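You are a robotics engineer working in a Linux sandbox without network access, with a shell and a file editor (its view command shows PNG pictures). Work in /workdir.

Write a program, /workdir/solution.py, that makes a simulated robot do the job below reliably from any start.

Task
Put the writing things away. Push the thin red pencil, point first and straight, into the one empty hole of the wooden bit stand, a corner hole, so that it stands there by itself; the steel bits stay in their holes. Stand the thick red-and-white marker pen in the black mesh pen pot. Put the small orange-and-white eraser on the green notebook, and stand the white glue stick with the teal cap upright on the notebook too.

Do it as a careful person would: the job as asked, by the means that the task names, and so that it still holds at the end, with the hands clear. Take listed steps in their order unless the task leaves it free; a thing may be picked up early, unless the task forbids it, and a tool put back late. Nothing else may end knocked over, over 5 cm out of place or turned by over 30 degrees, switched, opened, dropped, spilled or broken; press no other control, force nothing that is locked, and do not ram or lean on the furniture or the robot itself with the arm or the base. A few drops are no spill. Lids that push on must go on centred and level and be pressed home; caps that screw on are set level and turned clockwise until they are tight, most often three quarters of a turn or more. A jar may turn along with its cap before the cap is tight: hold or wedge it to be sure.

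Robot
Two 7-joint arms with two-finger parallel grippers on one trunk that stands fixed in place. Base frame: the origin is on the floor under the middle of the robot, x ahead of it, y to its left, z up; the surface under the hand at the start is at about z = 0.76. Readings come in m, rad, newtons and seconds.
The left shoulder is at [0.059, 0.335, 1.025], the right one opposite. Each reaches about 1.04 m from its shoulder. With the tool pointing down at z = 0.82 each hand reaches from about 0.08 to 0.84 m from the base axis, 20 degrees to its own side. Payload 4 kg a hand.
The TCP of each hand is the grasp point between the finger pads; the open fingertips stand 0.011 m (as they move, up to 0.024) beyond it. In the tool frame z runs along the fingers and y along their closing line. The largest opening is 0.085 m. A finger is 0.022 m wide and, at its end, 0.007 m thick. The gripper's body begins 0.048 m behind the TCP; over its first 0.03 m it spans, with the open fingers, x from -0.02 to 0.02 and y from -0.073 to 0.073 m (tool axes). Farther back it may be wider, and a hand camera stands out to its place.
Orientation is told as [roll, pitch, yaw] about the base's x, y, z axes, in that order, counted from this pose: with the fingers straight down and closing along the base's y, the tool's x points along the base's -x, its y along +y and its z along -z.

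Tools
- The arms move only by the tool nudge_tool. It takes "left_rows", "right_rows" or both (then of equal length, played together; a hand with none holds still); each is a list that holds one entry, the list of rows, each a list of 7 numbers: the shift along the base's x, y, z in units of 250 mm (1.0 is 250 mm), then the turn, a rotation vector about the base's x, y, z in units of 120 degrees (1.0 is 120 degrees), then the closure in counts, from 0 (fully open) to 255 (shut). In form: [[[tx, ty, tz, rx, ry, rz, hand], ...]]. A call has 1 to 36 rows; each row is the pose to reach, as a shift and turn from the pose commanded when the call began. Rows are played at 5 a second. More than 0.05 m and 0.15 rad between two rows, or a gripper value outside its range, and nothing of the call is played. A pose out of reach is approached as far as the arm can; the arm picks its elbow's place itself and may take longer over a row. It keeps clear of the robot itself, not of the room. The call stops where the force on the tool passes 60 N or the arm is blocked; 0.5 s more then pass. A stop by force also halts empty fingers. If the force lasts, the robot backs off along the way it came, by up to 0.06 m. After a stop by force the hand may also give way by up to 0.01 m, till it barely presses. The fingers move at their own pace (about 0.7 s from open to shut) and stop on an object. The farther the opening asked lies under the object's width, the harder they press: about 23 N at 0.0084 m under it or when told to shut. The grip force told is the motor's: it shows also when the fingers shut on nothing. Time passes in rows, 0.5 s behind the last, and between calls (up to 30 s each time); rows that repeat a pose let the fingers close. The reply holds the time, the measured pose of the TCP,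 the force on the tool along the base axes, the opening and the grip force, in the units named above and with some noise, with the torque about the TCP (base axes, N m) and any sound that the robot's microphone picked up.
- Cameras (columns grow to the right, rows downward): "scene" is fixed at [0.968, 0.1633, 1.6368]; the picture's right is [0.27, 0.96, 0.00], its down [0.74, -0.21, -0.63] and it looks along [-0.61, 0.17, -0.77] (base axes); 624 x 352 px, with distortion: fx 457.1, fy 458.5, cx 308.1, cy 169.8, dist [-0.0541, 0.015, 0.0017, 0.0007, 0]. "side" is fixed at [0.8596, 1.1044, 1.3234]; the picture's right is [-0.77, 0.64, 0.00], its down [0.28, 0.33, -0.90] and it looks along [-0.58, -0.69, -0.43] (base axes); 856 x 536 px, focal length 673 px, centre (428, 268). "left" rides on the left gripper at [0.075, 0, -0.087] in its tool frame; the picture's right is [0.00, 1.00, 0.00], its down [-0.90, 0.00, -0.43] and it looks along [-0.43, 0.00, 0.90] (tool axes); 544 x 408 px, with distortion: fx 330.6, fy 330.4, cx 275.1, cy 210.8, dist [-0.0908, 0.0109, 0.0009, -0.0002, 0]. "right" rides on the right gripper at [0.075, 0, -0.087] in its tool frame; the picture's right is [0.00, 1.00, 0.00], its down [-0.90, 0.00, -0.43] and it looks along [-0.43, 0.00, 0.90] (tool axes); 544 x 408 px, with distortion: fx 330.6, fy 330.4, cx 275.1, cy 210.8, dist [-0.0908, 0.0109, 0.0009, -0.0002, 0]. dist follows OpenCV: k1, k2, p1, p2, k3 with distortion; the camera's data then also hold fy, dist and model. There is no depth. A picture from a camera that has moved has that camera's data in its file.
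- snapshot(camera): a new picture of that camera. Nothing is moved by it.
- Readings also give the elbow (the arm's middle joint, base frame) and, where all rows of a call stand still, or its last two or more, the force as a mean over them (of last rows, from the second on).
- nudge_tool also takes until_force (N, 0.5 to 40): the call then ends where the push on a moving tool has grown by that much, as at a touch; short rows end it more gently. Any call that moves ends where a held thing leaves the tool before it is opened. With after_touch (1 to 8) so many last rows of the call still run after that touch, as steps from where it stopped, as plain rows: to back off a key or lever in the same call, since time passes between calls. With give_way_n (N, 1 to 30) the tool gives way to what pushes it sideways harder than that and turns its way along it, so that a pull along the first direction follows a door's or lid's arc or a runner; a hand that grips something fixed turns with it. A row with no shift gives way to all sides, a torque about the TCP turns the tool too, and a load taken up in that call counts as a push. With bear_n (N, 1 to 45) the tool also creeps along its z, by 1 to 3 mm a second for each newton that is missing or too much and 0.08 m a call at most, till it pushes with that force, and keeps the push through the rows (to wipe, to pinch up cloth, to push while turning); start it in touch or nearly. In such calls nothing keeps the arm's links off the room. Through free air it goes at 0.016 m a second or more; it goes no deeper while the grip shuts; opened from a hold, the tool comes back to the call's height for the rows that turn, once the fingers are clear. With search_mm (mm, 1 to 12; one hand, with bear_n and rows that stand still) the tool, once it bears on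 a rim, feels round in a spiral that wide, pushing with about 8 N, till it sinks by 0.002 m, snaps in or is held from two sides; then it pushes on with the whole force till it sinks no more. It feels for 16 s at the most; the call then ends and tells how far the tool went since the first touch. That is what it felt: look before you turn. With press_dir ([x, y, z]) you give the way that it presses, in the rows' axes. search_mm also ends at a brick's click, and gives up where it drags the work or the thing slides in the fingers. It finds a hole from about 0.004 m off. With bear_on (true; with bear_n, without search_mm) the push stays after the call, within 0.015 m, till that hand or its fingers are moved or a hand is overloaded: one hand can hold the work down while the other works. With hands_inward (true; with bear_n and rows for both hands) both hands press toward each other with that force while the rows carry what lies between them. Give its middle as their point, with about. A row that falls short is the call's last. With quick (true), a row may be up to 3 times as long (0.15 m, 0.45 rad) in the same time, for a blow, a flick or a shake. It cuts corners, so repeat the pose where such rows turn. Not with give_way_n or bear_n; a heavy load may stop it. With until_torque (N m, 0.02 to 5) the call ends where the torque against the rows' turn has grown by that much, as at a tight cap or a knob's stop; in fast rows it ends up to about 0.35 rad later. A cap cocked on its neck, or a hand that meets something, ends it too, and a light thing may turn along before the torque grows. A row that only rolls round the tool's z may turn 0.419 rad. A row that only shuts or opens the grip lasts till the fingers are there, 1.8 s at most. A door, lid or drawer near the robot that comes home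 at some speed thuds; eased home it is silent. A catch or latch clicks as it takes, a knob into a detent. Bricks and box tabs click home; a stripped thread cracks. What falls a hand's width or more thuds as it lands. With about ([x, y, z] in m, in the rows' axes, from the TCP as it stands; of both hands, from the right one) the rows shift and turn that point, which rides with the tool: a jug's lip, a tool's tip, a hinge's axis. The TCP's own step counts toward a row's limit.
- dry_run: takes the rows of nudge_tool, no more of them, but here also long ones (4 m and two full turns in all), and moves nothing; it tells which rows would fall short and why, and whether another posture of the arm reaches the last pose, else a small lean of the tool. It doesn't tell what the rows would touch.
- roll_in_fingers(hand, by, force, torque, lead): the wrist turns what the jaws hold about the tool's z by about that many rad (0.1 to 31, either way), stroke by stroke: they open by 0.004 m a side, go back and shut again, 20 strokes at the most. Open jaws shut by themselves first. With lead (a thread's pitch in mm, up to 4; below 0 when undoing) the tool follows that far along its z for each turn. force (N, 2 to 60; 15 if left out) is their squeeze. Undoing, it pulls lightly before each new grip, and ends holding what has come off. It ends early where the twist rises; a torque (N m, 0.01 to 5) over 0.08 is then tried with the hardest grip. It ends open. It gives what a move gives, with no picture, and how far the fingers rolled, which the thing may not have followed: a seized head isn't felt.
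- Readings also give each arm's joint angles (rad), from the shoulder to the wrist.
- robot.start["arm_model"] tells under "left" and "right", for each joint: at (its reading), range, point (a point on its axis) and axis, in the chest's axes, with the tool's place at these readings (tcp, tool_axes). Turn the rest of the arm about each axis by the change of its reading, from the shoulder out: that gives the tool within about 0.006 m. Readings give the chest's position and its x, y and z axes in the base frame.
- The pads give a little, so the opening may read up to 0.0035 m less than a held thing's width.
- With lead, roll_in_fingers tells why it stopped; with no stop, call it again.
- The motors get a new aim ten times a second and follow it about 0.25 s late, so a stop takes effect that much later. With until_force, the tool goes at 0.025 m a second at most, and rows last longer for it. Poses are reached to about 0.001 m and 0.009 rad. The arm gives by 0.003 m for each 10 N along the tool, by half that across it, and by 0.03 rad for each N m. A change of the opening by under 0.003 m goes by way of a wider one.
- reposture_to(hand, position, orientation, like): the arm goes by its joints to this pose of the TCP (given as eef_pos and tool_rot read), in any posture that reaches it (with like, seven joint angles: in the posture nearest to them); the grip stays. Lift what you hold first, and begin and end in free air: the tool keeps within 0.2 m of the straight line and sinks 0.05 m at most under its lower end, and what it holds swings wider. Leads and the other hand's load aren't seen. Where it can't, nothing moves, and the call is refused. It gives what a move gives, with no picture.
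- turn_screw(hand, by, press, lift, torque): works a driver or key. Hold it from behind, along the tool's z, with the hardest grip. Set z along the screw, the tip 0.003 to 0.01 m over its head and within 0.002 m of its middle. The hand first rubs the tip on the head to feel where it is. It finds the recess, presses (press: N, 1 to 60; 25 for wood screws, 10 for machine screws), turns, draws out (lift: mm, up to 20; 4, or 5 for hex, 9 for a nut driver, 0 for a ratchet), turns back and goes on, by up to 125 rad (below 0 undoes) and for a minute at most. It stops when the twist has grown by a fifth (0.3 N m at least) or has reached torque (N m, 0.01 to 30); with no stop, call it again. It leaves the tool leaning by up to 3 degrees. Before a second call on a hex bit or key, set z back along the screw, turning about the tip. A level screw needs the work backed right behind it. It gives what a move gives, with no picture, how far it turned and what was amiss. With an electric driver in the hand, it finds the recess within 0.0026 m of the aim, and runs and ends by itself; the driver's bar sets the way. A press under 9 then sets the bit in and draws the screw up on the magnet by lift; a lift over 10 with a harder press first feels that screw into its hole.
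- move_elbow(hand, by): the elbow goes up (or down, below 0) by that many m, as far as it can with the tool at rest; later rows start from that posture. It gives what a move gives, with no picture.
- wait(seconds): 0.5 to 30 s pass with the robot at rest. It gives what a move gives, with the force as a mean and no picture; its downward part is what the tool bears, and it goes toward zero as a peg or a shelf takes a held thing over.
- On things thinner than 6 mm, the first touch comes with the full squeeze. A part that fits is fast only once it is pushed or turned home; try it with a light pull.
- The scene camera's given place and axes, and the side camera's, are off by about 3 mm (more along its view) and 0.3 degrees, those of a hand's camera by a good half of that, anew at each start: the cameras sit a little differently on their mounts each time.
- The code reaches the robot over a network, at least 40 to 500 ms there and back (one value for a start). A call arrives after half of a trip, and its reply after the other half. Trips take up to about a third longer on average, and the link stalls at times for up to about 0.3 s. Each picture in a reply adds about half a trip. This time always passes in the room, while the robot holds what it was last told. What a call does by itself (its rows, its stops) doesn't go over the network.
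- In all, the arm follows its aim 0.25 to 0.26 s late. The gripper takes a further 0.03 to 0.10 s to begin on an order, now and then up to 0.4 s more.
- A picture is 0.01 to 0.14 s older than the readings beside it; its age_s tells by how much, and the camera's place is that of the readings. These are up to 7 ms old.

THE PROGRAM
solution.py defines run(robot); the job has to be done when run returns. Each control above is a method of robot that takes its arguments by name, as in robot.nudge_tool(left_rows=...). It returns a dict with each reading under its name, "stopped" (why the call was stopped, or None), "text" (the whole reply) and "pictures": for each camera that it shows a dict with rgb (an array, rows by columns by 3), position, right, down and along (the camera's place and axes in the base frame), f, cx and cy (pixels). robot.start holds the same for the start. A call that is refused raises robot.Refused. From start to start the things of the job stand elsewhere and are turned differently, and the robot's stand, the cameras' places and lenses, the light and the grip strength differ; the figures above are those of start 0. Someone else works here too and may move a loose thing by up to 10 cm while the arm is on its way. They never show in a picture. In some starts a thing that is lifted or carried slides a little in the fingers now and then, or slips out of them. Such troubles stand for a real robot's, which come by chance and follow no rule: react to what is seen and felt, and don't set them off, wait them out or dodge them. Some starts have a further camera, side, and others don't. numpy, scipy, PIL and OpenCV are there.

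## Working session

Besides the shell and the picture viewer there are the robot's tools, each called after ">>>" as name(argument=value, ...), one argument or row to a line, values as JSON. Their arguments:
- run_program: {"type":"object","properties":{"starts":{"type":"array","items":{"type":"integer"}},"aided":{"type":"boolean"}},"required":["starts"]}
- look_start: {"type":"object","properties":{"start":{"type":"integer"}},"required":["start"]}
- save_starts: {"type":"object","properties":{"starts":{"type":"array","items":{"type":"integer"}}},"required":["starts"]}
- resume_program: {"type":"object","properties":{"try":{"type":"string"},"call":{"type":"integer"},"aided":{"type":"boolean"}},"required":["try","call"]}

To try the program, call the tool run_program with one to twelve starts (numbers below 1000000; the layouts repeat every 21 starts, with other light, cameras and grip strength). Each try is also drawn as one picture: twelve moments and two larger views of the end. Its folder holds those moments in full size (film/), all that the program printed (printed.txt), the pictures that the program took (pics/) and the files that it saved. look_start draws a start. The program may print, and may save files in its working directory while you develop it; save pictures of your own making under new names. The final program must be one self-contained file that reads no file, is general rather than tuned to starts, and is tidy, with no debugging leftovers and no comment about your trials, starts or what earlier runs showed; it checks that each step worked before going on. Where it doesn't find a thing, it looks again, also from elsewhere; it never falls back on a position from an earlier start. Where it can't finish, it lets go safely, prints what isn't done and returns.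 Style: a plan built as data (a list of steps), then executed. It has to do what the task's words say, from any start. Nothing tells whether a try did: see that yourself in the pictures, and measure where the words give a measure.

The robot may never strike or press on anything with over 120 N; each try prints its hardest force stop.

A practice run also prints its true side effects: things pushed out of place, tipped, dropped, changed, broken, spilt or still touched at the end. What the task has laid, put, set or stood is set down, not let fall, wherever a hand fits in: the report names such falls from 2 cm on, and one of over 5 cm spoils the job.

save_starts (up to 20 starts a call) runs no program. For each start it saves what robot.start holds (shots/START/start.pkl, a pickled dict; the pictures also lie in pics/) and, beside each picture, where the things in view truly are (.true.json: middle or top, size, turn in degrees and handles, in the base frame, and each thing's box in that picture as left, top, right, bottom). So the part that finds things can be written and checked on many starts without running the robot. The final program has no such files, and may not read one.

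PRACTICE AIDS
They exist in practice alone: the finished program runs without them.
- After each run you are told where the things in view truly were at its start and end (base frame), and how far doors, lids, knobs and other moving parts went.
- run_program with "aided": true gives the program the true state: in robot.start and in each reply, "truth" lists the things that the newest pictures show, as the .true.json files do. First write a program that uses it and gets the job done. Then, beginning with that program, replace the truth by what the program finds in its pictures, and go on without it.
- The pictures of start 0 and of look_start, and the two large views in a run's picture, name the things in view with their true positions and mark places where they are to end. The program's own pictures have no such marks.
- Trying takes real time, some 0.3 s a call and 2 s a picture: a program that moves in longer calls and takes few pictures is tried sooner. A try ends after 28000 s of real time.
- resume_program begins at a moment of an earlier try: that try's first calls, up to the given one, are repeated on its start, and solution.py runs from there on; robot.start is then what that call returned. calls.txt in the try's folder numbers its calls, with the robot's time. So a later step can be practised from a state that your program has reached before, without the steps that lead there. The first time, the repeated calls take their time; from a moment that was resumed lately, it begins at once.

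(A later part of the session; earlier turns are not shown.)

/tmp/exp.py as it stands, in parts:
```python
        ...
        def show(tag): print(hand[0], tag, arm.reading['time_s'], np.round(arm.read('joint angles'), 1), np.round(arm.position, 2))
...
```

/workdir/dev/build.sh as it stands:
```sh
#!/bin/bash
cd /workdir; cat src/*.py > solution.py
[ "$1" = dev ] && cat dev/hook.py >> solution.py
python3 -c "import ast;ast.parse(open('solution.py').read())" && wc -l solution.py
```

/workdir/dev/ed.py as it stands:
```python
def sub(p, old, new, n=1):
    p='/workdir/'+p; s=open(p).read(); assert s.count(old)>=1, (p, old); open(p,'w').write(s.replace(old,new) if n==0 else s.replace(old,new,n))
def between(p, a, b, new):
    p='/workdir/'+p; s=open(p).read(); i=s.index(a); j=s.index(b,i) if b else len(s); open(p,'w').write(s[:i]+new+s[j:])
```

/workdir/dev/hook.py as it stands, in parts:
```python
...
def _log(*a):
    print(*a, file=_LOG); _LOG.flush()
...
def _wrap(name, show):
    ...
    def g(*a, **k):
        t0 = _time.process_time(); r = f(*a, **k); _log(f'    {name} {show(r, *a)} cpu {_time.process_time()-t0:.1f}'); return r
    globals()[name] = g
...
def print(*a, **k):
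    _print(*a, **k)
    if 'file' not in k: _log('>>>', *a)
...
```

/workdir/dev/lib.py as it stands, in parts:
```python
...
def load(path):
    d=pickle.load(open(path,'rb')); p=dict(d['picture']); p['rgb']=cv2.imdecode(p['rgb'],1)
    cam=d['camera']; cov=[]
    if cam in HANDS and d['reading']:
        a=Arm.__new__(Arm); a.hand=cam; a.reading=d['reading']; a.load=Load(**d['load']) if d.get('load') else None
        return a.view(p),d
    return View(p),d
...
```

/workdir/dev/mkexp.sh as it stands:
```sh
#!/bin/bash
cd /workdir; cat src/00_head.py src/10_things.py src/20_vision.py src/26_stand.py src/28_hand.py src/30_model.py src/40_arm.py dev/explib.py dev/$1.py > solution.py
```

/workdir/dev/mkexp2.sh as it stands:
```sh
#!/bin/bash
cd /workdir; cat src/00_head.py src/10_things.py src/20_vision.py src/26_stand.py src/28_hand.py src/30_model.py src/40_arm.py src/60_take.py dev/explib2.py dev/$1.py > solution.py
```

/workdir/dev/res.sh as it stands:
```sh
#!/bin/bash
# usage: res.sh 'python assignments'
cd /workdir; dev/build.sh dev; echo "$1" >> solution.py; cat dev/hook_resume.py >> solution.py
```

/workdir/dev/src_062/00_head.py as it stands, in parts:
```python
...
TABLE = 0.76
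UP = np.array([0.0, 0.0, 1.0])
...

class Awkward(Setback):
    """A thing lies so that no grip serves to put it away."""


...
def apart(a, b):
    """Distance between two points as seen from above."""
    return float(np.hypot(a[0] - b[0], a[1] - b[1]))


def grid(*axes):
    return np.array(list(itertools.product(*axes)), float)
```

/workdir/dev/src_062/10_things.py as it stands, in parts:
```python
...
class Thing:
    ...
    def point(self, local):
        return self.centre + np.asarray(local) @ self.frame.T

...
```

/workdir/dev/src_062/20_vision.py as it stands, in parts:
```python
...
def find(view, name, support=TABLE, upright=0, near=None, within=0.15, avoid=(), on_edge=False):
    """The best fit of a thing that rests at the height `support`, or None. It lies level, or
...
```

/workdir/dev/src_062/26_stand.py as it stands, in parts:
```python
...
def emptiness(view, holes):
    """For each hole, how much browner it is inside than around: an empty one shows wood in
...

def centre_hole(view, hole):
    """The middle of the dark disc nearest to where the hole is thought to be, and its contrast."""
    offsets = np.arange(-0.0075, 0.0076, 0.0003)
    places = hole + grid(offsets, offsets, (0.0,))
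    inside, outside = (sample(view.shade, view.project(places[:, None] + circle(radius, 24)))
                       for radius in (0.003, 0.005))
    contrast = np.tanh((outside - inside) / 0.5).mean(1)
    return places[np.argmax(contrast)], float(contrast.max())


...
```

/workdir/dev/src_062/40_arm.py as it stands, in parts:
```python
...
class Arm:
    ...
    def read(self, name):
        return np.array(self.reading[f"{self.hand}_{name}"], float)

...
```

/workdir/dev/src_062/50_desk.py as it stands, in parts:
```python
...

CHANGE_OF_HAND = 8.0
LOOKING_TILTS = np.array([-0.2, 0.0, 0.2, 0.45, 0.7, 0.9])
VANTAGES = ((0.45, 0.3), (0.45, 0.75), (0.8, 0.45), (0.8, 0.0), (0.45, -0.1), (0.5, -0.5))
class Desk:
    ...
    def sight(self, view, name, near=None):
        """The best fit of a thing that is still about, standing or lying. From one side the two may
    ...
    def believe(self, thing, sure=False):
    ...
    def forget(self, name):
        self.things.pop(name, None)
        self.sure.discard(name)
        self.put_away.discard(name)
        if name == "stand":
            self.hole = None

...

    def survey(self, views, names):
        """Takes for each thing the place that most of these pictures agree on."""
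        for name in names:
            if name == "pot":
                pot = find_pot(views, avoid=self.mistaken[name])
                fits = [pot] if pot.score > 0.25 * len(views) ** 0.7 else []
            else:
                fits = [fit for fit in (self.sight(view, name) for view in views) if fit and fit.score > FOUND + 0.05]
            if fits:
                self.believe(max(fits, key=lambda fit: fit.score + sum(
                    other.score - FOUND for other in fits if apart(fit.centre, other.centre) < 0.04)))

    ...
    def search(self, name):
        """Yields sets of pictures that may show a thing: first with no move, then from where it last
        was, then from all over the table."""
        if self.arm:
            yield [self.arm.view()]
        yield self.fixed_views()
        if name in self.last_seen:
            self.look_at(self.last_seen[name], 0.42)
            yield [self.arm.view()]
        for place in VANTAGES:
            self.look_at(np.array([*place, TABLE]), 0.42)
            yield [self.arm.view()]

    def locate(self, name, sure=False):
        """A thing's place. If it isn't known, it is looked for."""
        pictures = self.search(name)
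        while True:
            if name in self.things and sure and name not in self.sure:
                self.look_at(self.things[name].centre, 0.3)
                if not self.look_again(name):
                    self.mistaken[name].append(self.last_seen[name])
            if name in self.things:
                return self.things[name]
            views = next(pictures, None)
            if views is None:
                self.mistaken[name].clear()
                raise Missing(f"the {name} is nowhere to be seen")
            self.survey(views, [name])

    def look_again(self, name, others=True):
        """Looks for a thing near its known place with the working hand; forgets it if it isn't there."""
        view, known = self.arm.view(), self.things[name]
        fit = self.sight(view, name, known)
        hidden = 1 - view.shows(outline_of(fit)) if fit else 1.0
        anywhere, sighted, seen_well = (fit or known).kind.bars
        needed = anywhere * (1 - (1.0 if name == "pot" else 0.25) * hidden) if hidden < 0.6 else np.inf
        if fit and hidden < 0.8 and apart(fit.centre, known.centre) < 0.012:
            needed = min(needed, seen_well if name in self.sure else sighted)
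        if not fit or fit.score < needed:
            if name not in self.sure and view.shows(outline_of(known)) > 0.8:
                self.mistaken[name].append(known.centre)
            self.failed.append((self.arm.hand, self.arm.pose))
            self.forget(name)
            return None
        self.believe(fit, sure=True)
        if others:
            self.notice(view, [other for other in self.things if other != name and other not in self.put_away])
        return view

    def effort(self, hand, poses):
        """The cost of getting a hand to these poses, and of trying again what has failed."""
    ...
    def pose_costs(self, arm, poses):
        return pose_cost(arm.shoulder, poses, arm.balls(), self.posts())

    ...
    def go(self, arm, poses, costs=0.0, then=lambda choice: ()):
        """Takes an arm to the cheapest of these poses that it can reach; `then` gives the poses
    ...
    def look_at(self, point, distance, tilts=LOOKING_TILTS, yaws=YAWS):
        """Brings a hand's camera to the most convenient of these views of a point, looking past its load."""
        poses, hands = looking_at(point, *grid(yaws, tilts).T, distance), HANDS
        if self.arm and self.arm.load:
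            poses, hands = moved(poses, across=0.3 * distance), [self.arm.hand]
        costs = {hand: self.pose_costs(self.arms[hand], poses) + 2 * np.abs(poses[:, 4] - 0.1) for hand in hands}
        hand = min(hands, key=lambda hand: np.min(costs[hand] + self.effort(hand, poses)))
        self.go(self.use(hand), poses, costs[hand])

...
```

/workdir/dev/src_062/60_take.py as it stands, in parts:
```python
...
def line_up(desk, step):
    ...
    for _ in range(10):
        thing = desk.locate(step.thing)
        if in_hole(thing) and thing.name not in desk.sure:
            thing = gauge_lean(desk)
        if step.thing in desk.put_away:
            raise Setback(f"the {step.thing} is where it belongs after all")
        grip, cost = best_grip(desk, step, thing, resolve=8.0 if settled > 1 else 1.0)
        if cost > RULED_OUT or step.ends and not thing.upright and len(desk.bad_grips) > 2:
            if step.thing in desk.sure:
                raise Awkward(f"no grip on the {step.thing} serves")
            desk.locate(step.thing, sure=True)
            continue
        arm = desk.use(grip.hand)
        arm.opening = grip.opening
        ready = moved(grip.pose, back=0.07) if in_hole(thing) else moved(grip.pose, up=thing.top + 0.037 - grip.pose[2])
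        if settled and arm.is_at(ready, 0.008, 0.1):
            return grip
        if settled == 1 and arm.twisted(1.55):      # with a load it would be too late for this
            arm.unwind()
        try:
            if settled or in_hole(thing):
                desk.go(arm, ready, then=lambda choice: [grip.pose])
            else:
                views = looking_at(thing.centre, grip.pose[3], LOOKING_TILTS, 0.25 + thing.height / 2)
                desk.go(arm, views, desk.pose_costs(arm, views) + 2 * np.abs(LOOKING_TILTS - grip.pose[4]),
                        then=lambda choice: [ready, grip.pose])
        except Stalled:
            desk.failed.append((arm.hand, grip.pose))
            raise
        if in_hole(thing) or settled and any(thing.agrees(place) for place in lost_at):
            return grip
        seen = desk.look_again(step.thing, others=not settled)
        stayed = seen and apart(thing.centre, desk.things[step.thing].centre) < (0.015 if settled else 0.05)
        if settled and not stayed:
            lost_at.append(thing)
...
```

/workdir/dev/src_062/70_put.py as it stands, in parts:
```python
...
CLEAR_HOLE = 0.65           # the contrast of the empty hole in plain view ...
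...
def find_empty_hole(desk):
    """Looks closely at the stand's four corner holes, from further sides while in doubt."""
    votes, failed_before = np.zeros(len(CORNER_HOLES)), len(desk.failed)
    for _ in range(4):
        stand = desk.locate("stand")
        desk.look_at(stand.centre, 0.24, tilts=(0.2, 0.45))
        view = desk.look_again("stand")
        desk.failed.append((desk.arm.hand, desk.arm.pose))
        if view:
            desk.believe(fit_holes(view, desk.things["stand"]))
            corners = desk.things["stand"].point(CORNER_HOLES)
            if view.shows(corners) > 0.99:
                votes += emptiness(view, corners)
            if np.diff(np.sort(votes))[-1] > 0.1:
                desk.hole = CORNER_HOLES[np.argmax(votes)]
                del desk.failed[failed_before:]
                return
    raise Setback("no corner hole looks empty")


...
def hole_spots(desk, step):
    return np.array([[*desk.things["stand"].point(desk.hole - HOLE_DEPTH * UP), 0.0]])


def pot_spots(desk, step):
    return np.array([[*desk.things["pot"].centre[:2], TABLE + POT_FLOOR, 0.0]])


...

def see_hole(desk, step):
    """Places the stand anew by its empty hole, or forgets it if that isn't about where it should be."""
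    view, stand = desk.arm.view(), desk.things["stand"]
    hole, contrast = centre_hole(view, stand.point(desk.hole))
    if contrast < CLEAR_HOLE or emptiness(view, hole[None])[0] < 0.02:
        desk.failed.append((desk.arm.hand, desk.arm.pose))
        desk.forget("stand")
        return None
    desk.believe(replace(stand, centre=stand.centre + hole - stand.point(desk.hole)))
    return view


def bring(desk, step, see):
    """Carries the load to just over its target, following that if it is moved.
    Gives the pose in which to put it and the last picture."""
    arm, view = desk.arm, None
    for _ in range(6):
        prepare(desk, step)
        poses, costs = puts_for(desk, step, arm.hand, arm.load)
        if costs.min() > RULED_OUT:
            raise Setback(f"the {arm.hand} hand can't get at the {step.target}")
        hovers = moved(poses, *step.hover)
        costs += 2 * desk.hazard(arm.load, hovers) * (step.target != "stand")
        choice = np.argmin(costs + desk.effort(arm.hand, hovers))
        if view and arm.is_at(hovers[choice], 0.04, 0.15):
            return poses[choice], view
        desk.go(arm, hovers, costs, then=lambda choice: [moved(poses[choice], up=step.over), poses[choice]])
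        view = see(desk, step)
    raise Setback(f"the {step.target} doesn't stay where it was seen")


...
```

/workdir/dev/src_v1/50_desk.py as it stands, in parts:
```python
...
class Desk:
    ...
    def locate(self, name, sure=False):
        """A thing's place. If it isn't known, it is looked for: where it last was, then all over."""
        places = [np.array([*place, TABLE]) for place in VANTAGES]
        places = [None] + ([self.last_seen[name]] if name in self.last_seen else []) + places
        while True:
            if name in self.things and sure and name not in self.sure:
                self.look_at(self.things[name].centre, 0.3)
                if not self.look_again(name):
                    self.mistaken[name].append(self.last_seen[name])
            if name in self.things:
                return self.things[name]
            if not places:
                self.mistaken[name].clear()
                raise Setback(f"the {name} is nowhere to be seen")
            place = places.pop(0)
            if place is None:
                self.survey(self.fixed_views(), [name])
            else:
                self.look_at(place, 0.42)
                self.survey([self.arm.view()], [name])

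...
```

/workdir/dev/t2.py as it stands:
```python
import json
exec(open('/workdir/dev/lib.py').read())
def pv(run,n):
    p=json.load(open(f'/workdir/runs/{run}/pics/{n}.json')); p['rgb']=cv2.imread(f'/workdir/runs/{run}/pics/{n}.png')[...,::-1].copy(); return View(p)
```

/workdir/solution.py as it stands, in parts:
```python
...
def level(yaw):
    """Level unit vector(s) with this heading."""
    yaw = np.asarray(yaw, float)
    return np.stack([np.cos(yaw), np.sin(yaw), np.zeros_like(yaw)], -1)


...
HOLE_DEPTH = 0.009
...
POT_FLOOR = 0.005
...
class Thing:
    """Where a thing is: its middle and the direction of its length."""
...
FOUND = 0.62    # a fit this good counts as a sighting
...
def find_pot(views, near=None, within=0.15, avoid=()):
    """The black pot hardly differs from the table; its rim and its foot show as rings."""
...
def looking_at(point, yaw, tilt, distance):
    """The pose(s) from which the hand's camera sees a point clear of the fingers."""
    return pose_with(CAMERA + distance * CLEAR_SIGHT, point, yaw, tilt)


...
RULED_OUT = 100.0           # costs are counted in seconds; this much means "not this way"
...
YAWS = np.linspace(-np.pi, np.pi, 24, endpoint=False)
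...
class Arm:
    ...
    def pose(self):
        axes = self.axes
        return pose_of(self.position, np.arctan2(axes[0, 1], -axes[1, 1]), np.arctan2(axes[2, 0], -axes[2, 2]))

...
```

```bash
cd /workdir && python3 - <<'E'
import sys; sys.path.insert(0,'dev')
from ed import *
sub('src/26_stand.py','''def centre_hole(view, hole):
    """The middle of the dark disc nearest to where the hole is thought to be, and its contrast."""
    offsets = np.arange(-0.0075, 0.0076, 0.0003)
''','''def centre_hole(view, hole, within):
    """The middle of the dark disc near where the hole is thought to be, and its contrast."""
    offsets = np.arange(-within, within + 0.0001, 0.0003)
''')
sub('src/70_put.py','centre_hole(view, stand.point(desk.hole))','centre_hole(view, stand.point(desk.hole), within=0.012)')
sub('src/70_put.py','centre_hole(view, hole)','centre_hole(view, hole, within=0.0075)')
sub('dev/hook.py',"r = f(*a, **k); _log(f'    {name} {show(r, *a)}","r = f(*a, **k); _log(f'    {name} {show(r, *a)}")
E
cat > dev/holewin.py <<'E'
import re
exec(open('/workdir/dev/lib.py').read())
rng=np.random.default_rng(0); res={0.0075:[],0.012:[]}; good=[]
for f in sorted(glob.glob('/workdir/runs/0[4-6][0-9]_start*/log.txt'))[::2]:
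    L=open(f).read().split('\n'); n=None
    for i,l in enumerate(L):
        if ' snap ' in l: n=int(l.split()[0][1:])
        if 'centre_hole' in l and 'emptiness' in L[i+1]:
            p=f[:-7]+f'v{n:03d}.pkl'
            if not os.path.exists(p): continue
            try: v,d=load(p)
            except Exception as e: continue
            if 'hole' not in d['truth'] or 'stand' not in d['truth']: continue
            h=np.array(d['truth']['hole']['top']); h[2]=0.779
            h0,c0=centre_hole(v,h,0.0075)
            for k in range(2):
                h1,c1=centre_hole(v,h0+[*rng.uniform(-.011,.011,2),0],0.012); good.append((apart(h1,h0),c1))
            st=np.array(d['truth']['stand']['centre']); st[2]=0.779
            for k in range(6):
                q=st+[*rng.uniform(-.055,.055,2),0]
                if abs(q-h0).max()<0.017: continue
                for w in res:
                    h1,c=centre_hole(v,q,w); res[w].append((c,emptiness(v,h1[None])[0]))
            break
g=np.array(good); print(len(g),'max miss',g[:,0].max(),'min contrast',g[:,1].min())
for w,r in res.items():
    r=np.array(r); ok=(r[:,0]>CLEAR_HOLE)&(r[:,1]>0.02); print(w,len(r),'false accept',ok.sum(),np.round(r[ok],2).tolist())
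E
time python3 dev/holewin.py
python3 - <<'E'
exec(open('/workdir/dev/t2.py').read())
R='064_start261'
for n in ('143_left','151_left'):
    v=pv(R,n); print(n,find(v,'eraser'),find(v,'eraser',on_edge=True))
cv2.imwrite('/workdir/view/o.png',np.hstack([pv(R,n).rgb[...,::-1] for n in ('143_left','151_left','155_left')]))
E
```

```text
116 max miss 0.0003907383324608195 min contrast 0.8069367408752441
0.0075 325 false accept 13 [[0.72, 0.02], [0.73, 0.11], [0.66, 0.04], [0.74, 0.1], [0.71, 0.04], [0.76, 0.08], [0.7, 0.02], [0.7, 0.02], [0.79, 0.04], [0.78, 0.07], [0.68, 0.08], [0.76, 0.08], [0.78, 0.06]]
0.012 325 false accept 33 [[0.72, 0.02], [0.75, 0.07], [0.75, 0.07], [0.68, 0.05], [0.72, 0.03], [0.76, 0.14], [0.66, 0.04], [0.79, 0.07], [0.77, 0.12], [0.67, 0.02], [0.7, 0.06], [0.71, 0.04], [0.81, 0.14], [0.76, 0.08], [0.66, 0.11], [0.69, 0.05], [0.73, 0.04], [0.7, 0.02], [0.69, 0.04], [0.75, 0.09], [0.77, 0.14], [0.79, 0.04], [0.79, 0.04], [0.78, 0.07], [0.78, 0.07], [0.77, 0.14], [0.75, 0.14], [0.74, 0.07], [0.77, 0.13], [0.68, 0.27], [0.76, 0.08], [0.78, 0.06], [0.75, 0.05]]
143_left Thing(name='eraser', centre=array([0.77252218, 0.26443329, 0.766     ]), axis=array([-0.04498481, -0.99898767,  0.        ]), score=1.0, on_edge=False) Thing(name='eraser', centre=array([0.77704929, 0.26131097, 0.771     ]), axis=array([-0.0480309 , -0.99884585,  0.        ]), score=0.9589030146598816, on_edge=True)
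151_left Thing(name='eraser', centre=array([0.77216181, 0.26308416, 0.766     ]), axis=array([-0.05996401, -0.99820054,  0.        ]), score=1.0, on_edge=False) Thing(name='eraser', centre=array([0.77005437, 0.26310683, 0.771     ]), axis=array([-0.14943813, -0.98877108,  0.        ]), score=0.9559110403060913, on_edge=True)
real	0m19.520s
user	0m18.849s
sys	0m0.832s
```

View /workdir/view/o.png

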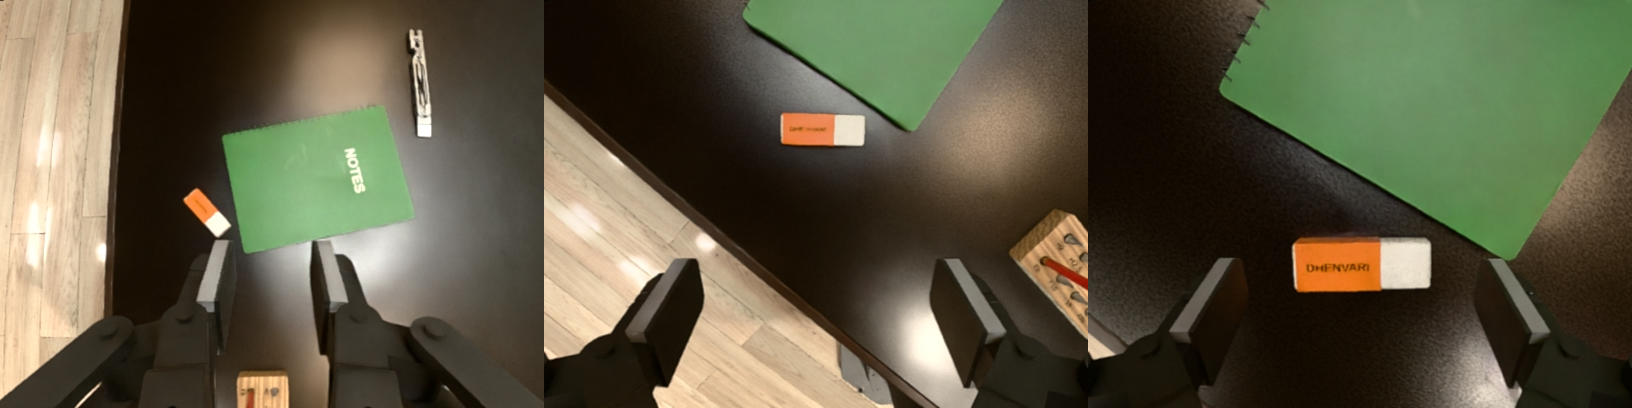

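```bash
cd /workdir && dev/res.sh '_FALLEN=["eraser"]; _HAND="left"; _STEPS=["eraser"]; _PENCIL=(0.662,0.083); _FIRST={"eraser":([0.792,0.348,0.766],-107)}'
```

```text
2046 solution.py
```

>>> resume_program(
  try="064_start261",
  call=118,
  aided=true,
)

```text
start 261: the program ran to its end; ended at 293 s after 84 calls; force stops 0; side effects: none; picture: runs/065_start261/film.png
truly, at the start (base frame, m): pencil middle [0.544, 0.092, 0.764], turned -135.0 degrees; stand hole for the size eight star bit top [0.661, 0.086, 0.77], turned -135.0 degrees; marker pen middle [0.686, 0.233, 0.769], turned -135.0 degrees; pen pot middle [0.312, -0.093, 0.809], turned 25.0 degrees; eraser middle [0.792, 0.348, 0.766], turned -107.0 degrees; notebook middle [0.897, 0.198, 0.766], turned -125.0 degrees; glue stick middle [0.487, -0.126, 0.808], turned -2.0 degrees; small cross bit middle [0.593, 0.018, 0.783], turned -45.0 degrees; size twenty star bit middle [0.61, 0.035, 0.783], turned -45.0 degrees; size fifteen star bit middle [0.627, 0.052, 0.783], turned -45.0 degrees
truly, at the end (base frame, m): pencil middle [0.662, 0.081, 0.856], turned 95.0 degrees; stand hole for the size eight star bit top [0.662, 0.085, 0.77], turned -135.0 degrees; marker pen middle [0.31, -0.09, 0.831], turned -132.0 degrees; pen pot middle [0.312, -0.093, 0.809], turned 25.0 degrees; eraser middle [0.771, 0.262, 0.766], turned -94.0 degrees; notebook middle [0.897, 0.198, 0.766], turned -125.0 degrees; glue stick middle [0.487, -0.126, 0.808], turned -2.0 degrees; right lamp switch middle [0.606, -0.911, 1.124], turned to 9.0 degrees (shut -9.0, open 9.0); ring light switch middle [0.646, -0.872, 1.124], turned to 9.0 degrees (shut -9.0, open 9.0)
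truly, parts that move: right lamp switch turns from -9 (shut) to 9 (open) degrees: 9 at the start, 9 to 9 on the way, 9 at the end; ring light switch turns from -9 (shut) to 9 (open) degrees: 9 at the start, 9 to 9 on the way, 9 at the end
['arm_model', 'chest axes', 'chest position', 'pictures', 'stopped', 'text', 'time_s', 'truth']
  the left arm finds no way there
  the left arm finds no way there
  the left arm finds no way there
  the left arm finds no way there
  the left arm finds no way there
  the left arm finds no way there
  the left arm finds no way there
  the left arm finds no way there
  the left arm finds no way there
  the left arm finds no way there
```

```bash
cd /workdir && cut -c1-220 runs/065_start261/log.txt | head -70
```

```text
>>> ['arm_model', 'chest axes', 'chest position', 'pictures', 'stopped', 'text', 'time_s', 'truth']
    see eraser 1.00 [0.772 0.265] err [1 3 0] 3.4
    see notebook 0.98 [0.896 0.200] err [-1 2 0] -2.3
    see pencil 0.78 [0.666 -0.015] err [4 -96 -92] -3.9
    see marker 0.71 [0.256 0.017] err [-54 107 -62] 68.2
    see glue 0.96 [0.492 -0.125] up err [5 1 0]
    see stand 0.97 [0.639 0.039] err [2 -3 0] -1.1
    see pot 0.98 [0.316 -0.098] up err [4 -5 0]
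    see pencil 1.00 [0.662 0.083] up err [0 2 0]
    best_route to [0.34 -0.08 1.01 0.52 -0.20] cost 3.3 cpu 0.4
#2 t172.2 nudge l n14 p[0.3395 -0.0856 1.0129] y30 t-12 w0.0846 f[1.1 0.1 -0.8] q[0.8 1.3 -0.6 1.5 -1.0]
#3 snap left
    see pot 0.52 [0.314 -0.090] up err [2 3 0]
#4 snap left
#5 snap scene
#6 snap side
    see eraser 1.00 [0.772 0.263] err [1 1 0] 0.6
    best_grip left [0.77 0.26 0.78 1.51 0.00] w0.022 cost 10.2 cpu 0.0
    best_route to [0.77 0.24 0.93 1.51 0.00] cost 120.2 cpu 0.4
    best_route to [0.77 0.27 0.93 1.51 -0.20] cost 119.9 cpu 0.4
    best_route to [0.77 0.21 0.92 1.51 0.20] cost 123.0 cpu 0.4
#7 t176.7 nudge l n8 p[0.2602 0.0326 1.1564] y30 t0 w0.0478 f[-1.2 -0.6 0.0] q[0.9 1.4 -0.1 1.6 -1.4]
#8 t179.8 repos l n0 p[0.2606 0.0329 1.1561] y30 t0 w0.0478 f[0.5 0.4 0.6] q[0.1 1.4 -0.0 1.6 -1.5]
    best_route to [0.77 0.21 0.92 1.51 0.20] cost 123.3 cpu 0.4
    best_route to [0.77 0.27 0.93 1.51 -0.20] cost 120.1 cpu 0.4
>>>   the left arm finds no way there
    best_grip left [0.77 0.26 0.78 -1.63 0.00] w0.022 cost 10.2 cpu 0.0
    best_route to [0.77 0.29 0.93 -1.63 0.00] cost 120.6 cpu 0.4
    best_route to [0.78 0.36 0.90 -1.63 0.45] cost 125.5 cpu 0.4
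    best_route to [0.77 0.25 0.93 -1.63 -0.20] cost 122.4 cpu 0.4
#9 t183.0 nudge l n4 p[0.2612 0.0313 1.1551] y30 t0 w0.0478 f[0.9 0.0 -0.1] q[0.1 1.4 -0.0 1.6 -1.5]
#10 t183.8 repos l n0 p[0.2611 0.0314 1.1551] y30 t0 w0.0478 f[-0.9 -0.6 -0.5] q[0.1 1.4 -0.0 1.6 -1.5]
    best_route to [0.77 0.25 0.93 -1.63 -0.20] cost 122.4 cpu 0.4
    best_route to [0.78 0.36 0.90 -1.63 0.45] cost 125.5 cpu 0.4
>>>   the left arm finds no way there
    best_grip left [0.77 0.27 0.79 -1.63 0.30] w0.022 cost 12.1 cpu 0.0
    best_route to [0.77 0.25 0.93 -1.63 -0.20] cost 122.4 cpu 0.4
    best_route to [0.78 0.32 0.92 -1.63 0.20] cost 121.2 cpu 0.4
    best_route to [0.78 0.36 0.90 -1.63 0.45] cost 125.5 cpu 0.4
#11 t187.2 nudge l n4 p[0.2611 0.0314 1.1552] y30 t0 w0.0478 f[0.0 0.0 -0.1] q[0.1 1.4 -0.0 1.6 -1.5]
#12 t188.0 repos l n0 p[0.2611 0.0314 1.1552] y30 t0 w0.0478 f[-0.3 -0.9 0.2] q[0.1 1.4 -0.0 1.6 -1.5]
    best_route to [0.78 0.36 0.90 -1.63 0.45] cost 125.5 cpu 0.3
    best_route to [0.77 0.25 0.93 -1.63 -0.20] cost 122.4 cpu 0.4
>>>   the left arm finds no way there
    best_grip left [0.77 0.26 0.78 1.51 0.00] w0.022 cost 10.2 cpu 0.0
    best_route to [0.77 0.21 0.92 1.51 0.20] cost 123.3 cpu 0.4
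    best_route to [0.77 0.27 0.93 1.51 -0.20] cost 120.1 cpu 0.4
    best_route to [0.77 0.21 0.92 1.51 0.20] cost 123.3 cpu 0.4
#13 t191.3 nudge l n4 p[0.2611 0.0312 1.1539] y30 t0 w0.0478 f[0.8 0.5 0.3] q[0.1 1.4 -0.0 1.6 -1.5]
#14 t192.0 repos l n0 p[0.2611 0.0312 1.1540] y30 t0 w0.0478 f[-0.1 1.1 -0.2] q[0.1 1.4 -0.0 1.6 -1.5]
    best_route to [0.77 0.21 0.92 1.51 0.20] cost 123.3 cpu 0.4
    best_route to [0.77 0.27 0.93 1.51 -0.20] cost 120.1 cpu 0.4
>>>   the left arm finds no way there
    best_grip left [0.77 0.26 0.78 -0.06 0.30] w0.062 cost 45.6 cpu 0.0
    best_route to [0.72 0.27 0.92 -0.06 0.20] cost 3.7 cpu 0.4
#16 t197.2 nudge l n16 p[0.7168 0.2661 0.9217] y-4 t11 w0.0847 f[0.6 0.0 -0.2] q[0.1 1.1 -0.0 1.1 -0.0]
#17 snap left
    see eraser 1.00 [0.772 0.264] err [1 2 0] 0.6
    best_grip left [0.77 0.26 0.78 -0.06 0.30] w0.062 cost 44.1 cpu 0.0
    best_route to [0.77 0.26 0.81 -0.06 0.30] cost 0.8 cpu 0.4
#19 t199.6 nudge l n6 p[0.7706 0.2634 0.8078] y-3 t17 w0.0847 f[-0.6 0.3 -0.2] q[0.1 1.1 -0.0 0.8 -0.0]
#20 snap left
    see eraser 1.00 [0.772 0.264] err [1 2 0] 0.6
    best_grip left [0.77 0.26 0.78 -0.06 0.30] w0.062 cost 42.7 cpu 0.0
#21 snap left
    best_grip left [0.77 0.27 0.79 -1.63 0.30] w0.022 cost 13.7 cpu 0.4
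    best_route to [0.77 0.25 0.93 -1.63 -0.20] cost 120.6 cpu 0.4
    best_route to [0.78 0.36 0.90 -1.63 0.45] cost 123.6 cpu 0.4
    best_route to [0.77 0.25 0.93 -1.63 -0.20] cost 120.6 cpu 0.4
#22 t205.3 nudge l n16 p[0.4170 0.2972 1.1573] y-3 t0 w0.0479 f[-0.3 -0.4 -1.3] q[0.0 1.4 0.0 1.6 -0.0]
```

```bash
cd /workdir && python3 - <<'E'
import glob,re,numpy as np
a=[]
for f in sorted(glob.glob('/workdir/runs/0[3-6][0-9]_start*/log.txt')):
    L=open(f).read().split('\n')
    for i,l in enumerate(L):
        g=re.search(r'centre_hole (\S+) shift \[(\S+) (\S+)\] err \[(\S+) (\S+)\]',l)
        if g and 'emptiness' in L[i+1]:
            e=float(re.search(r'emptiness \[(\S+)\]',L[i+1]).group(1))
            a.append((round(float(g.group(1))+e,2),float(g.group(1)),e,g.group(4),g.group(5),f.split('/')[3]))
print(len(a)); 
for x in sorted(a)[:14]: print(x)
print(sorted(x[1] for x in a)[:12], sorted(x[2] for x in a)[:12])
E
```

```text
204
(0.83, 0.73, 0.1, '1.0', '-2.1', '053_start216')
(0.93, 0.81, 0.12, '3.3', '4.6', '051_start210')
(0.96, 0.83, 0.13, '1.2', '1.1', '059_start242')
(0.99, 0.81, 0.18, '0.3', '-1.0', '059_start237')
(0.99, 0.89, 0.1, '-0.6', '1.6', '056_start224')
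(1.0, 0.81, 0.19, '1.2', '-2.1', '053_start216')
(1.01, 0.91, 0.1, '-3.2', '-1.8', '053_start208')
(1.03, 0.91, 0.12, '0.1', '0.8', '055_start215')
(1.04, 0.83, 0.21, '0.1', '-1.6', '062_start54')
(1.06, 0.91, 0.15, '-1.9', '-1.0', '052_start206')
(1.07, 0.92, 0.15, '-1.3', '-1.2', '056_start229')
(1.08, 0.91, 0.17, '0.8', '-0.1', '053_start222')
(1.09, 0.91, 0.18, '1.2', '-0.6', '053_start214')
(1.09, 0.92, 0.17, '-1.8', '-3.4', '056_start227')
[0.73, 0.81, 0.81, 0.81, 0.83, 0.83, 0.83, 0.84, 0.84, 0.84, 0.85, 0.85] [0.1, 0.1, 0.1, 0.12, 0.12, 0.13, 0.15, 0.15, 0.16, 0.17, 0.17, 0.17]
```

```bash
cd /workdir && python3 - <<'E'
import sys; sys.path.insert(0,'dev')
from ed import *
between('src/70_put.py','def see_hole(','def bring(','''def see_hole(desk, step):
    """Places the stand anew by its empty hole, or forgets it if that isn't about where it should be.
    The farther off a dark disc is, the clearer it has to be."""
    view, stand = desk.arm.view(), desk.things[step.target]
    expected = stand.point(desk.hole)
    hole, contrast = centre_hole(view, expected, within=0.012)
    if contrast < CLEAR_HOLE + 15 * apart(hole, expected) or emptiness(view, hole[None])[0] < 0.04:
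        desk.failed.append((desk.arm.hand, desk.arm.pose))
        desk.forget(step.target)
        return None
    desk.believe(replace(stand, centre=stand.centre + hole - expected))
    return view


''')
sub('src/70_put.py','''desk.things["stand"].point(desk.hole - HOLE_DEPTH * UP), 0.0]])''','''desk.things[step.target].point(desk.hole - HOLE_DEPTH * UP), 0.0]])''')
sub('src/70_put.py','''[[*desk.things["pot"].centre[:2], TABLE + POT_FLOOR''','''[[*desk.things[step.target].centre[:2], TABLE + POT_FLOOR''')
sub('src/70_put.py','''        stand = desk.locate("stand")
        desk.look_at(stand.centre, 0.24, tilts=(0.2, 0.45))
        view = desk.look_again("stand")
        desk.failed.append((desk.arm.hand, desk.arm.pose))
        if view:
''','''        desk.locate("stand")
        view = desk.inspect("stand", 0.24, tilts=(0.2, 0.45))
        if view:
            desk.failed.append((desk.arm.hand, desk.arm.pose))
''')
sub('src/00_head.py','''class Awkward(Setback):''','''class OutOfReach(Stalled):
    """No hand can bring its camera to a place."""


class Awkward(Setback):''')
sub('src/50_desk.py','''            if name in self.things and sure and name not in self.sure:
                self.look_at(self.things[name].centre, 0.3)
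                if not self.look_again(name):
                    self.mistaken[name].append(self.last_seen[name])
''','''            if name in self.things and sure and name not in self.sure and not self.inspect(name, 0.3):
                self.mistaken[name].append(self.last_seen[name])
''')
sub('src/50_desk.py','''    def look_again(self, name, others=True):''','''    def inspect(self, name, distance, tilts=LOOKING_TILTS):
        """Goes for a close look at a thing. A mere sighting that no free hand can get near is mistaken."""
        try:
            self.look_at(self.things[name].centre, distance, tilts)
        except OutOfReach:
            if name in self.sure or self.arm and self.arm.load:
                raise
            self.mistaken[name].append(self.things[name].centre)
            return self.forget(name)
        return self.look_again(name)

    def look_again(self, name, others=True):''')
sub('src/50_desk.py','''        hand = min(hands, key=lambda hand: np.min(costs[hand] + self.effort(hand, poses)))
''','''        hands = [hand for hand in hands if costs[hand].min() < RULED_OUT]
        if not hands:
            raise OutOfReach("a place to be looked at is out of reach")
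        hand = min(hands, key=lambda hand: np.min(costs[hand] + self.effort(hand, poses)))
''')
between('src/50_desk.py','''        if name in self.last_seen:
            self.look_at''','    def locate(','''        places = [np.array([*place, TABLE]) for place in VANTAGES]
        for place in [self.last_seen[name], *places] if name in self.last_seen else places:
            with suppress(OutOfReach):
                self.look_at(place, 0.42)
                yield [self.arm.view()]

''')
between('src/50_desk.py','    def survey(','            if fits:\n                self.believe(max','''    def doubt(self, fit):
        """How much better a fit has to be if it puts a thing that is never carried far from where it was."""
        first = self.first_seen.get(fit.name)
        return 0.2 if first and fit.name in TARGETS and apart(fit.centre, first.centre) > 0.25 else 0.0

    def survey(self, views, names):
        """Takes for each thing the place that most of these pictures agree on."""
        for name in names:
            if name == "pot":
                fits, bar = [find_pot(views, avoid=self.mistaken[name])], 0.25 * len(views) ** 0.7
            else:
                fits, bar = [self.sight(view, name) for view in views], FOUND + 0.05
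            fits = [fit for fit in fits if fit and fit.score > bar + self.doubt(fit)]
''')
sub('src/50_desk.py','''CHANGE_OF_HAND = 8.0
''','''TARGETS = ("stand", "pot", "notebook")
CHANGE_OF_HAND = 8.0
''')
sub('src/60_take.py','''            if step.thing in desk.sure:
                raise Awkward(f"no grip on the {step.thing} serves")
            desk.locate(step.thing, sure=True)
''','''            unsure = [name for name in (step.thing, step.target) if name and name not in desk.sure]
            if not unsure:
                raise Awkward(f"no grip on the {step.thing} serves")
            desk.locate(unsure[0], sure=True)
''')
sub('src/60_take.py','''                views = looking_at(thing.centre, grip.pose[3], LOOKING_TILTS, 0.25 + thing.height / 2)
                desk.go(arm, views, desk.pose_costs(arm, views) + 2 * np.abs(LOOKING_TILTS - grip.pose[4]),
                        then=lambda choice: [ready, grip.pose])
''','''                turns, tilts = grid(YAWS, LOOKING_TILTS).T
                views = looking_at(thing.centre, grip.pose[3] + turns, tilts, 0.25 + thing.height / 2)
                desk.go(arm, views, desk.pose_costs(arm, views) + 2 * np.abs(tilts - grip.pose[4]) + 15 * np.abs(turns),
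                        then=lambda choice: [ready, grip.pose])
''')
sub('dev/holewin.py','res[w].append((c,emptiness(v,h1[None])[0]))','res[w].append((c-15*apart(h1,q),emptiness(v,h1[None])[0]))')
sub('dev/holewin.py','(r[:,1]>0.02)','(r[:,1]>0.04)')
E
dev/build.sh; python3 dev/holewin.py; awk 'length>120' solution.py; sed -n '/def doubt/,/def look_again/p' src/50_desk.py; python3 - <<'E'
import glob,re,numpy as np
a=[]
for f in sorted(glob.glob('/workdir/runs/0[3-6][0-9]_start*/log.txt')):
    L=open(f).read().split('\n')
    for i,l in enumerate(L):
        g=re.search(r'centre_hole (\S+) shift \[(\S+) (\S+)\]',l)
        if g and 'emptiness' in L[i+1]: a.append(float(g.group(1))-.65-15e-3*np.hypot(float(g.group(2)),float(g.group(3))))
print(np.round(sorted(a)[:8],2))
exec(open('/workdir/dev/t2.py').read())
v=pv('064_start262','027_right'); h=np.array([0.6015,-0.074,0.779]); q,c=centre_hole(v,h,0.012); print(q,c,.65+15*apart(q,h))
E
```

```text
1969 solution.py
116 max miss 0.0003907383324608195 min contrast 0.8069367408752441
0.0075 325 false accept 5 [[0.74, 0.08], [0.71, 0.04], [0.71, 0.07], [0.65, 0.08], [0.74, 0.06]]
0.012 325 false accept 5 [[0.74, 0.08], [0.71, 0.04], [0.71, 0.07], [0.65, 0.08], [0.74, 0.06]]
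    def doubt(self, fit):
        """How much better a fit has to be if it puts a thing that is never carried far from where it was."""
        first = self.first_seen.get(fit.name)
        return 0.2 if first and fit.name in TARGETS and apart(fit.centre, first.centre) > 0.25 else 0.0

    def survey(self, views, names):
        """Takes for each thing the place that most of these pictures agree on."""
        for name in names:
            if name == "pot":
                fits, bar = [find_pot(views, avoid=self.mistaken[name])], 0.25 * len(views) ** 0.7
            else:
                fits, bar = [self.sight(view, name) for view in views], FOUND + 0.05
            fits = [fit for fit in fits if fit and fit.score > bar + self.doubt(fit)]
            if fits:
                self.believe(max(fits, key=lambda fit: fit.score + sum(
                    other.score - FOUND for other in fits if apart(fit.centre, other.centre) < 0.04)))

    def fixed_views(self):
        return [View(self.robot.snapshot(camera=camera)["pictures"][camera]) for camera in self.fixed_cameras]

    def search(self, name):
        """Yields sets of pictures that may show a thing: first with no move, then from where it last
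        was, then from all over the table."""
        if self.arm:
            yield [self.arm.view()]
        yield self.fixed_views()
        places = [np.array([*place, TABLE]) for place in VANTAGES]
        for place in [self.last_seen[name], *places] if name in self.last_seen else places:
            with suppress(OutOfReach):
                self.look_at(place, 0.42)
                yield [self.arm.view()]

    def locate(self, name, sure=False):
        """A thing's place. If it isn't known, it is looked for."""
        pictures = self.search(name)
        while True:
            if name in self.things and sure and name not in self.sure and not self.inspect(name, 0.3):
                self.mistaken[name].append(self.last_seen[name])
            if name in self.things:
                return self.things[name]
            views = next(pictures, None)
            if views is None:
                self.mistaken[name].clear()
                raise Missing(f"the {name} is nowhere to be seen")
            self.survey(views, [name])

    def inspect(self, name, distance, tilts=LOOKING_TILTS):
        """Goes for a close look at a thing. A mere sighting that no free hand can get near is mistaken."""
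        try:
            self.look_at(self.things[name].centre, distance, tilts)
        except OutOfReach:
            if name in self.sure or self.arm and self.arm.load:
                raise
            self.mistaken[name].append(self.things[name].centre)
            return self.forget(name)
        return self.look_again(name)

    def look_again(self, name, others=True):
[0.06 0.09 0.13 0.13 0.14 0.15 0.15 0.16]
[ 0.6111 -0.0689  0.779 ] 0.9872098565101624 0.8130590383879401
```

```bash
cd /workdir && dev/res.sh '_FALLEN=["eraser"]; _HAND="left"; _STEPS=["eraser"]; _PENCIL=(0.662,0.083); _FIRST={"eraser":([0.792,0.348,0.766],-107)}'
```

```text
2070 solution.py
```

>>> resume_program(
  try="064_start261",
  call=118,
  aided=true,
)

```text
start 261: the program ran to its end; ended at 216 s after 41 calls; force stops 0; side effects: none; picture: runs/066_start261/film.png
truly, at the start (base frame, m): pencil middle [0.544, 0.092, 0.764], turned -135.0 degrees; stand hole for the size eight star bit top [0.661, 0.086, 0.77], turned -135.0 degrees; marker pen middle [0.686, 0.233, 0.769], turned -135.0 degrees; pen pot middle [0.312, -0.093, 0.809], turned 25.0 degrees; eraser middle [0.792, 0.348, 0.766], turned -107.0 degrees; notebook middle [0.897, 0.198, 0.766], turned -125.0 degrees; glue stick middle [0.487, -0.126, 0.808], turned -2.0 degrees; small cross bit middle [0.593, 0.018, 0.783], turned -45.0 degrees; size twenty star bit middle [0.61, 0.035, 0.783], turned -45.0 degrees; size fifteen star bit middle [0.627, 0.052, 0.783], turned -45.0 degrees
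truly, at the end (base frame, m): pencil middle [0.662, 0.081, 0.856], turned 95.0 degrees; stand hole for the size eight star bit top [0.662, 0.085, 0.77], turned -135.0 degrees; marker pen middle [0.31, -0.09, 0.831], turned -132.0 degrees; pen pot middle [0.312, -0.093, 0.809], turned 25.0 degrees; eraser middle [0.836, 0.199, 0.779], turned -18.0 degrees; notebook middle [0.897, 0.198, 0.766], turned -125.0 degrees; glue stick middle [0.487, -0.126, 0.808], turned -2.0 degrees; right lamp switch middle [0.606, -0.911, 1.124], turned to 9.0 degrees (shut -9.0, open 9.0); ring light switch middle [0.646, -0.872, 1.124], turned to 9.0 degrees (shut -9.0, open 9.0)
truly, parts that move: right lamp switch turns from -9 (shut) to 9 (open) degrees: 9 at the start, 9 to 9 on the way, 9 at the end; ring light switch turns from -9 (shut) to 9 (open) degrees: 9 at the start, 9 to 9 on the way, 9 at the end
['arm_model', 'chest axes', 'chest position', 'pictures', 'stopped', 'text', 'time_s', 'truth']
```

```bash
cd /workdir && cut -c1-200 runs/066_start261/log.txt | sed -n 14,60p; dev/build.sh dev; cat >> solution.py <<'E'
_sh = see_hole; _once = []
def see_hole(desk, step):
    """Test: lose the stand once, and take a false sighting."""
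    if not _once:
        _once.append(1); desk.arm.view(); desk.forget("stand")
        desk.believe(Thing("stand", np.array([1.148, 0.457, 0.7695]), level(0.3), 0.75)); return None
    return _sh(desk, step)
PLAN = PLAN[:1]
E
```

```text
#4 snap left
#5 snap scene
#6 snap side
    see eraser 1.00 [0.773 0.263] err [2 1 0] -1.4
    best_grip left [0.77 0.26 0.78 1.48 0.00] w0.022 cost 7.5 cpu 0.1
    best_route to [0.74 0.18 0.90 1.22 0.45] cost 3.5 cpu 0.4
#8 t177.6 nudge l n15 p[0.7402 0.1777 0.9042] y70 t25 w0.0477 f[0.3 -0.1 -0.9] q[1.0 0.6 -0.5 1.5 -1.4]
#9 snap left
    see eraser 1.00 [0.771 0.264] err [-0 2 0] 0.6
    best_grip left [0.77 0.26 0.78 1.51 0.00] w0.022 cost 6.3 cpu 0.0
    best_route to [0.77 0.26 0.81 1.51 0.00] cost 2.2 cpu 0.4
#11 t180.3 nudge l n7 p[0.7715 0.2644 0.8081] y87 t0 w0.0477 f[0.3 0.0 -0.6] q[0.8 0.4 -0.7 1.5 -1.4]
#12 snap left
    see eraser 1.00 [0.770 0.264] err [-1 2 0] 1.4
    best_grip left [0.77 0.26 0.78 1.53 0.00] w0.022 cost 5.9 cpu 0.0
#13 snap left
    best_grip left [0.77 0.27 0.79 -1.62 0.30] w0.022 cost 10.5 cpu 0.4
    best_route to [0.75 0.35 0.90 -1.35 0.45] cost 4.7 cpu 0.4
#15 t184.9 nudge l n13 p[0.7588 0.3129 0.8669] y-5 t14 w0.0477 f[0.0 1.0 -1.1] q[0.6 1.1 -0.6 1.0 0.4]
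#16 t187.8 nudge l n12 p[0.7500 0.3548 0.9019] y-78 t26 w0.0477 f[0.6 -0.4 0.5] q[0.1 0.7 -0.6 1.5 1.7]
#17 snap left
    see eraser 1.00 [0.772 0.262] err [1 0 0] 0.6
    best_grip left [0.77 0.26 0.79 -1.63 0.30] w0.022 cost 12.4 cpu 0.5
    best_route to [0.77 0.26 0.81 -1.63 0.30] cost 2.5 cpu 0.4
#19 t190.8 nudge l n6 p[0.7721 0.2652 0.8098] y-94 t17 w0.0477 f[0.2 0.3 0.7] q[0.2 0.4 -0.5 1.5 1.7]
#20 snap left
    see eraser 1.00 [0.772 0.262] err [1 0 0] 0.6
    best_grip left [0.77 0.26 0.79 -1.63 0.30] w0.022 cost 12.4 cpu 0.4
#21 t193.5 nudge l n6 uf p[0.7737 0.2642 0.7897] y-94 t18 w0.0475 f[-0.7 0.5 0.5] q[0.2 0.4 -0.5 1.5 1.7] STOP stopped in row 6 (left hand): the force on the tool changed by as much as was asked; the 
#22 t194.6 nudge l n1 p[0.7739 0.2642 0.7897] y-94 t18 w0.022 f[-0.4 -0.1 0.6] q[0.2 0.4 -0.5 1.5 1.7]
#23 t196.0 nudge l n4 p[0.7742 0.2644 0.8290] y-94 t17 w0.022 f[-0.4 0.1 0.0] q[0.2 0.3 -0.5 1.6 1.7]
    best_route to [0.79 0.24 1.01 -0.60 0.31] cost 2.1 cpu 0.6
#25 t199.4 nudge l n11 p[0.7845 0.2366 1.0150] y-35 t18 w0.022 f[-0.5 0.0 0.5] q[0.3 0.6 -0.5 1.4 0.6]
#26 snap left
      TRUTH eraser [0.771 0.262 0.766] -> [0.787 0.235 0.991] yaw -94.0->-35.0 tilt 0 z [0.985, 0.997]
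    see notebook 0.90 [0.909 0.189] err [12 -9 0] 1.3
    best_route to [0.79 0.21 1.01 -0.33 0.31] cost 0.7 cpu 0.5
#28 t201.8 nudge l n5 p[0.7943 0.2118 1.0139] y-18 t17 w0.022 f[0.9 -0.5 -0.1] q[0.4 0.5 -0.4 1.4 0.3]
#29 snap left
      TRUTH eraser [0.787 0.235 0.991] -> [0.796 0.211 0.989] yaw -35.0->-18.0 tilt 0 z [0.984, 0.995]
    see notebook 0.93 [0.894 0.197] err [-3 -1 0] 2.4
    best_route to [0.83 0.20 0.83 -0.31 0.31] cost 1.2 cpu 0.6
#31 t204.6 nudge l n7 p[0.8348 0.1987 0.8337] y-18 t18 w0.022 f[0.0 -0.2 -0.9] q[0.4 0.6 -0.5 1.1 0.3]
#32 t207.3 nudge l n16 uf p[0.8338 0.1994 0.8029] y-18 t17 w0.022 f[0.7 -1.1 0.2] q[0.4 0.7 -0.5 1.0 0.3] STOP stopped in row 11 (left hand): the force on the tool changed by as much as was asked; the
    see eraser 1.00 [0.836 0.199] err [40 -12 -210] 0.3
#33 t208.3 nudge l n1 p[0.8336 0.2002 0.8029] y-18 t17 w0.0423 f[0.2 0.0 -0.2] q[0.4 0.7 -0.5 1.0 0.3]
#34 t210.0 nudge l n6 p[0.8098 0.2069 0.9095] y-18 t17 w0.0423 f[0.0 -0.4 0.1] q[0.4 0.7 -0.4 1.2 0.3]
2070 solution.py
```

>>> run_program(
  starts=[262],
  aided=true,
)

```text
start 262: the program ran to its end; ended at 98 s after 75 calls; force stops 0; side effects: none; picture: runs/067_start262/film.png
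truly, at the start (base frame, m): pencil middle [0.52, -0.15, 0.764], turned -90.0 degrees; stand hole for the size eight star bit top [0.607, -0.072, 0.77], turned -90.0 degrees; marker pen middle [0.52, 0.05, 0.769], turned -90.0 degrees; pen pot middle [0.476, -0.353, 0.809], turned -156.0 degrees; eraser middle [0.654, 0.412, 0.766], turned 15.0 degrees; notebook middle [0.797, 0.076, 0.766], turned 80.0 degrees; glue stick middle [0.519, -0.44, 0.808], turned 6.0 degrees; small cross bit middle [0.607, -0.168, 0.783], turned 0.0 degrees; size twenty star bit middle [0.607, -0.144, 0.783], turned 0.0 degrees; size fifteen star bit middle [0.607, -0.12, 0.783], turned 0.0 degrees; size ten star bit middle [0.607, -0.096, 0.783], turned 0.0 degrees; narrow flat bit middle [0.633, -0.168, 0.783], turned 0.0 degrees; four millimetre hex bit middle [0.633, -0.144, 0.783], turned 0.0 degrees; three millimetre hex bit middle [0.633, -0.12, 0.783], turned 0.0 degrees; bit stand middle [0.62, -0.12, 0.769], turned -90.0 degrees; two and a half millimetre hex bit middle [0.633, -0.096, 0.783], turned 0.0 degrees
truly, at the end (base frame, m): pencil middle [0.613, -0.074, 0.856], turned 170.0 degrees; stand hole for the size eight star bit top [0.609, -0.073, 0.77], turned -91.0 degrees; marker pen middle [0.52, 0.05, 0.769], turned -90.0 degrees; pen pot middle [0.476, -0.353, 0.809], turned -156.0 degrees; eraser middle [0.654, 0.412, 0.766], turned 15.0 degrees; notebook middle [0.797, 0.076, 0.766], turned 80.0 degrees; glue stick middle [0.519, -0.44, 0.808], turned 6.0 degrees
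  a place to be looked at is out of reach
  a place to be looked at is out of reach
```

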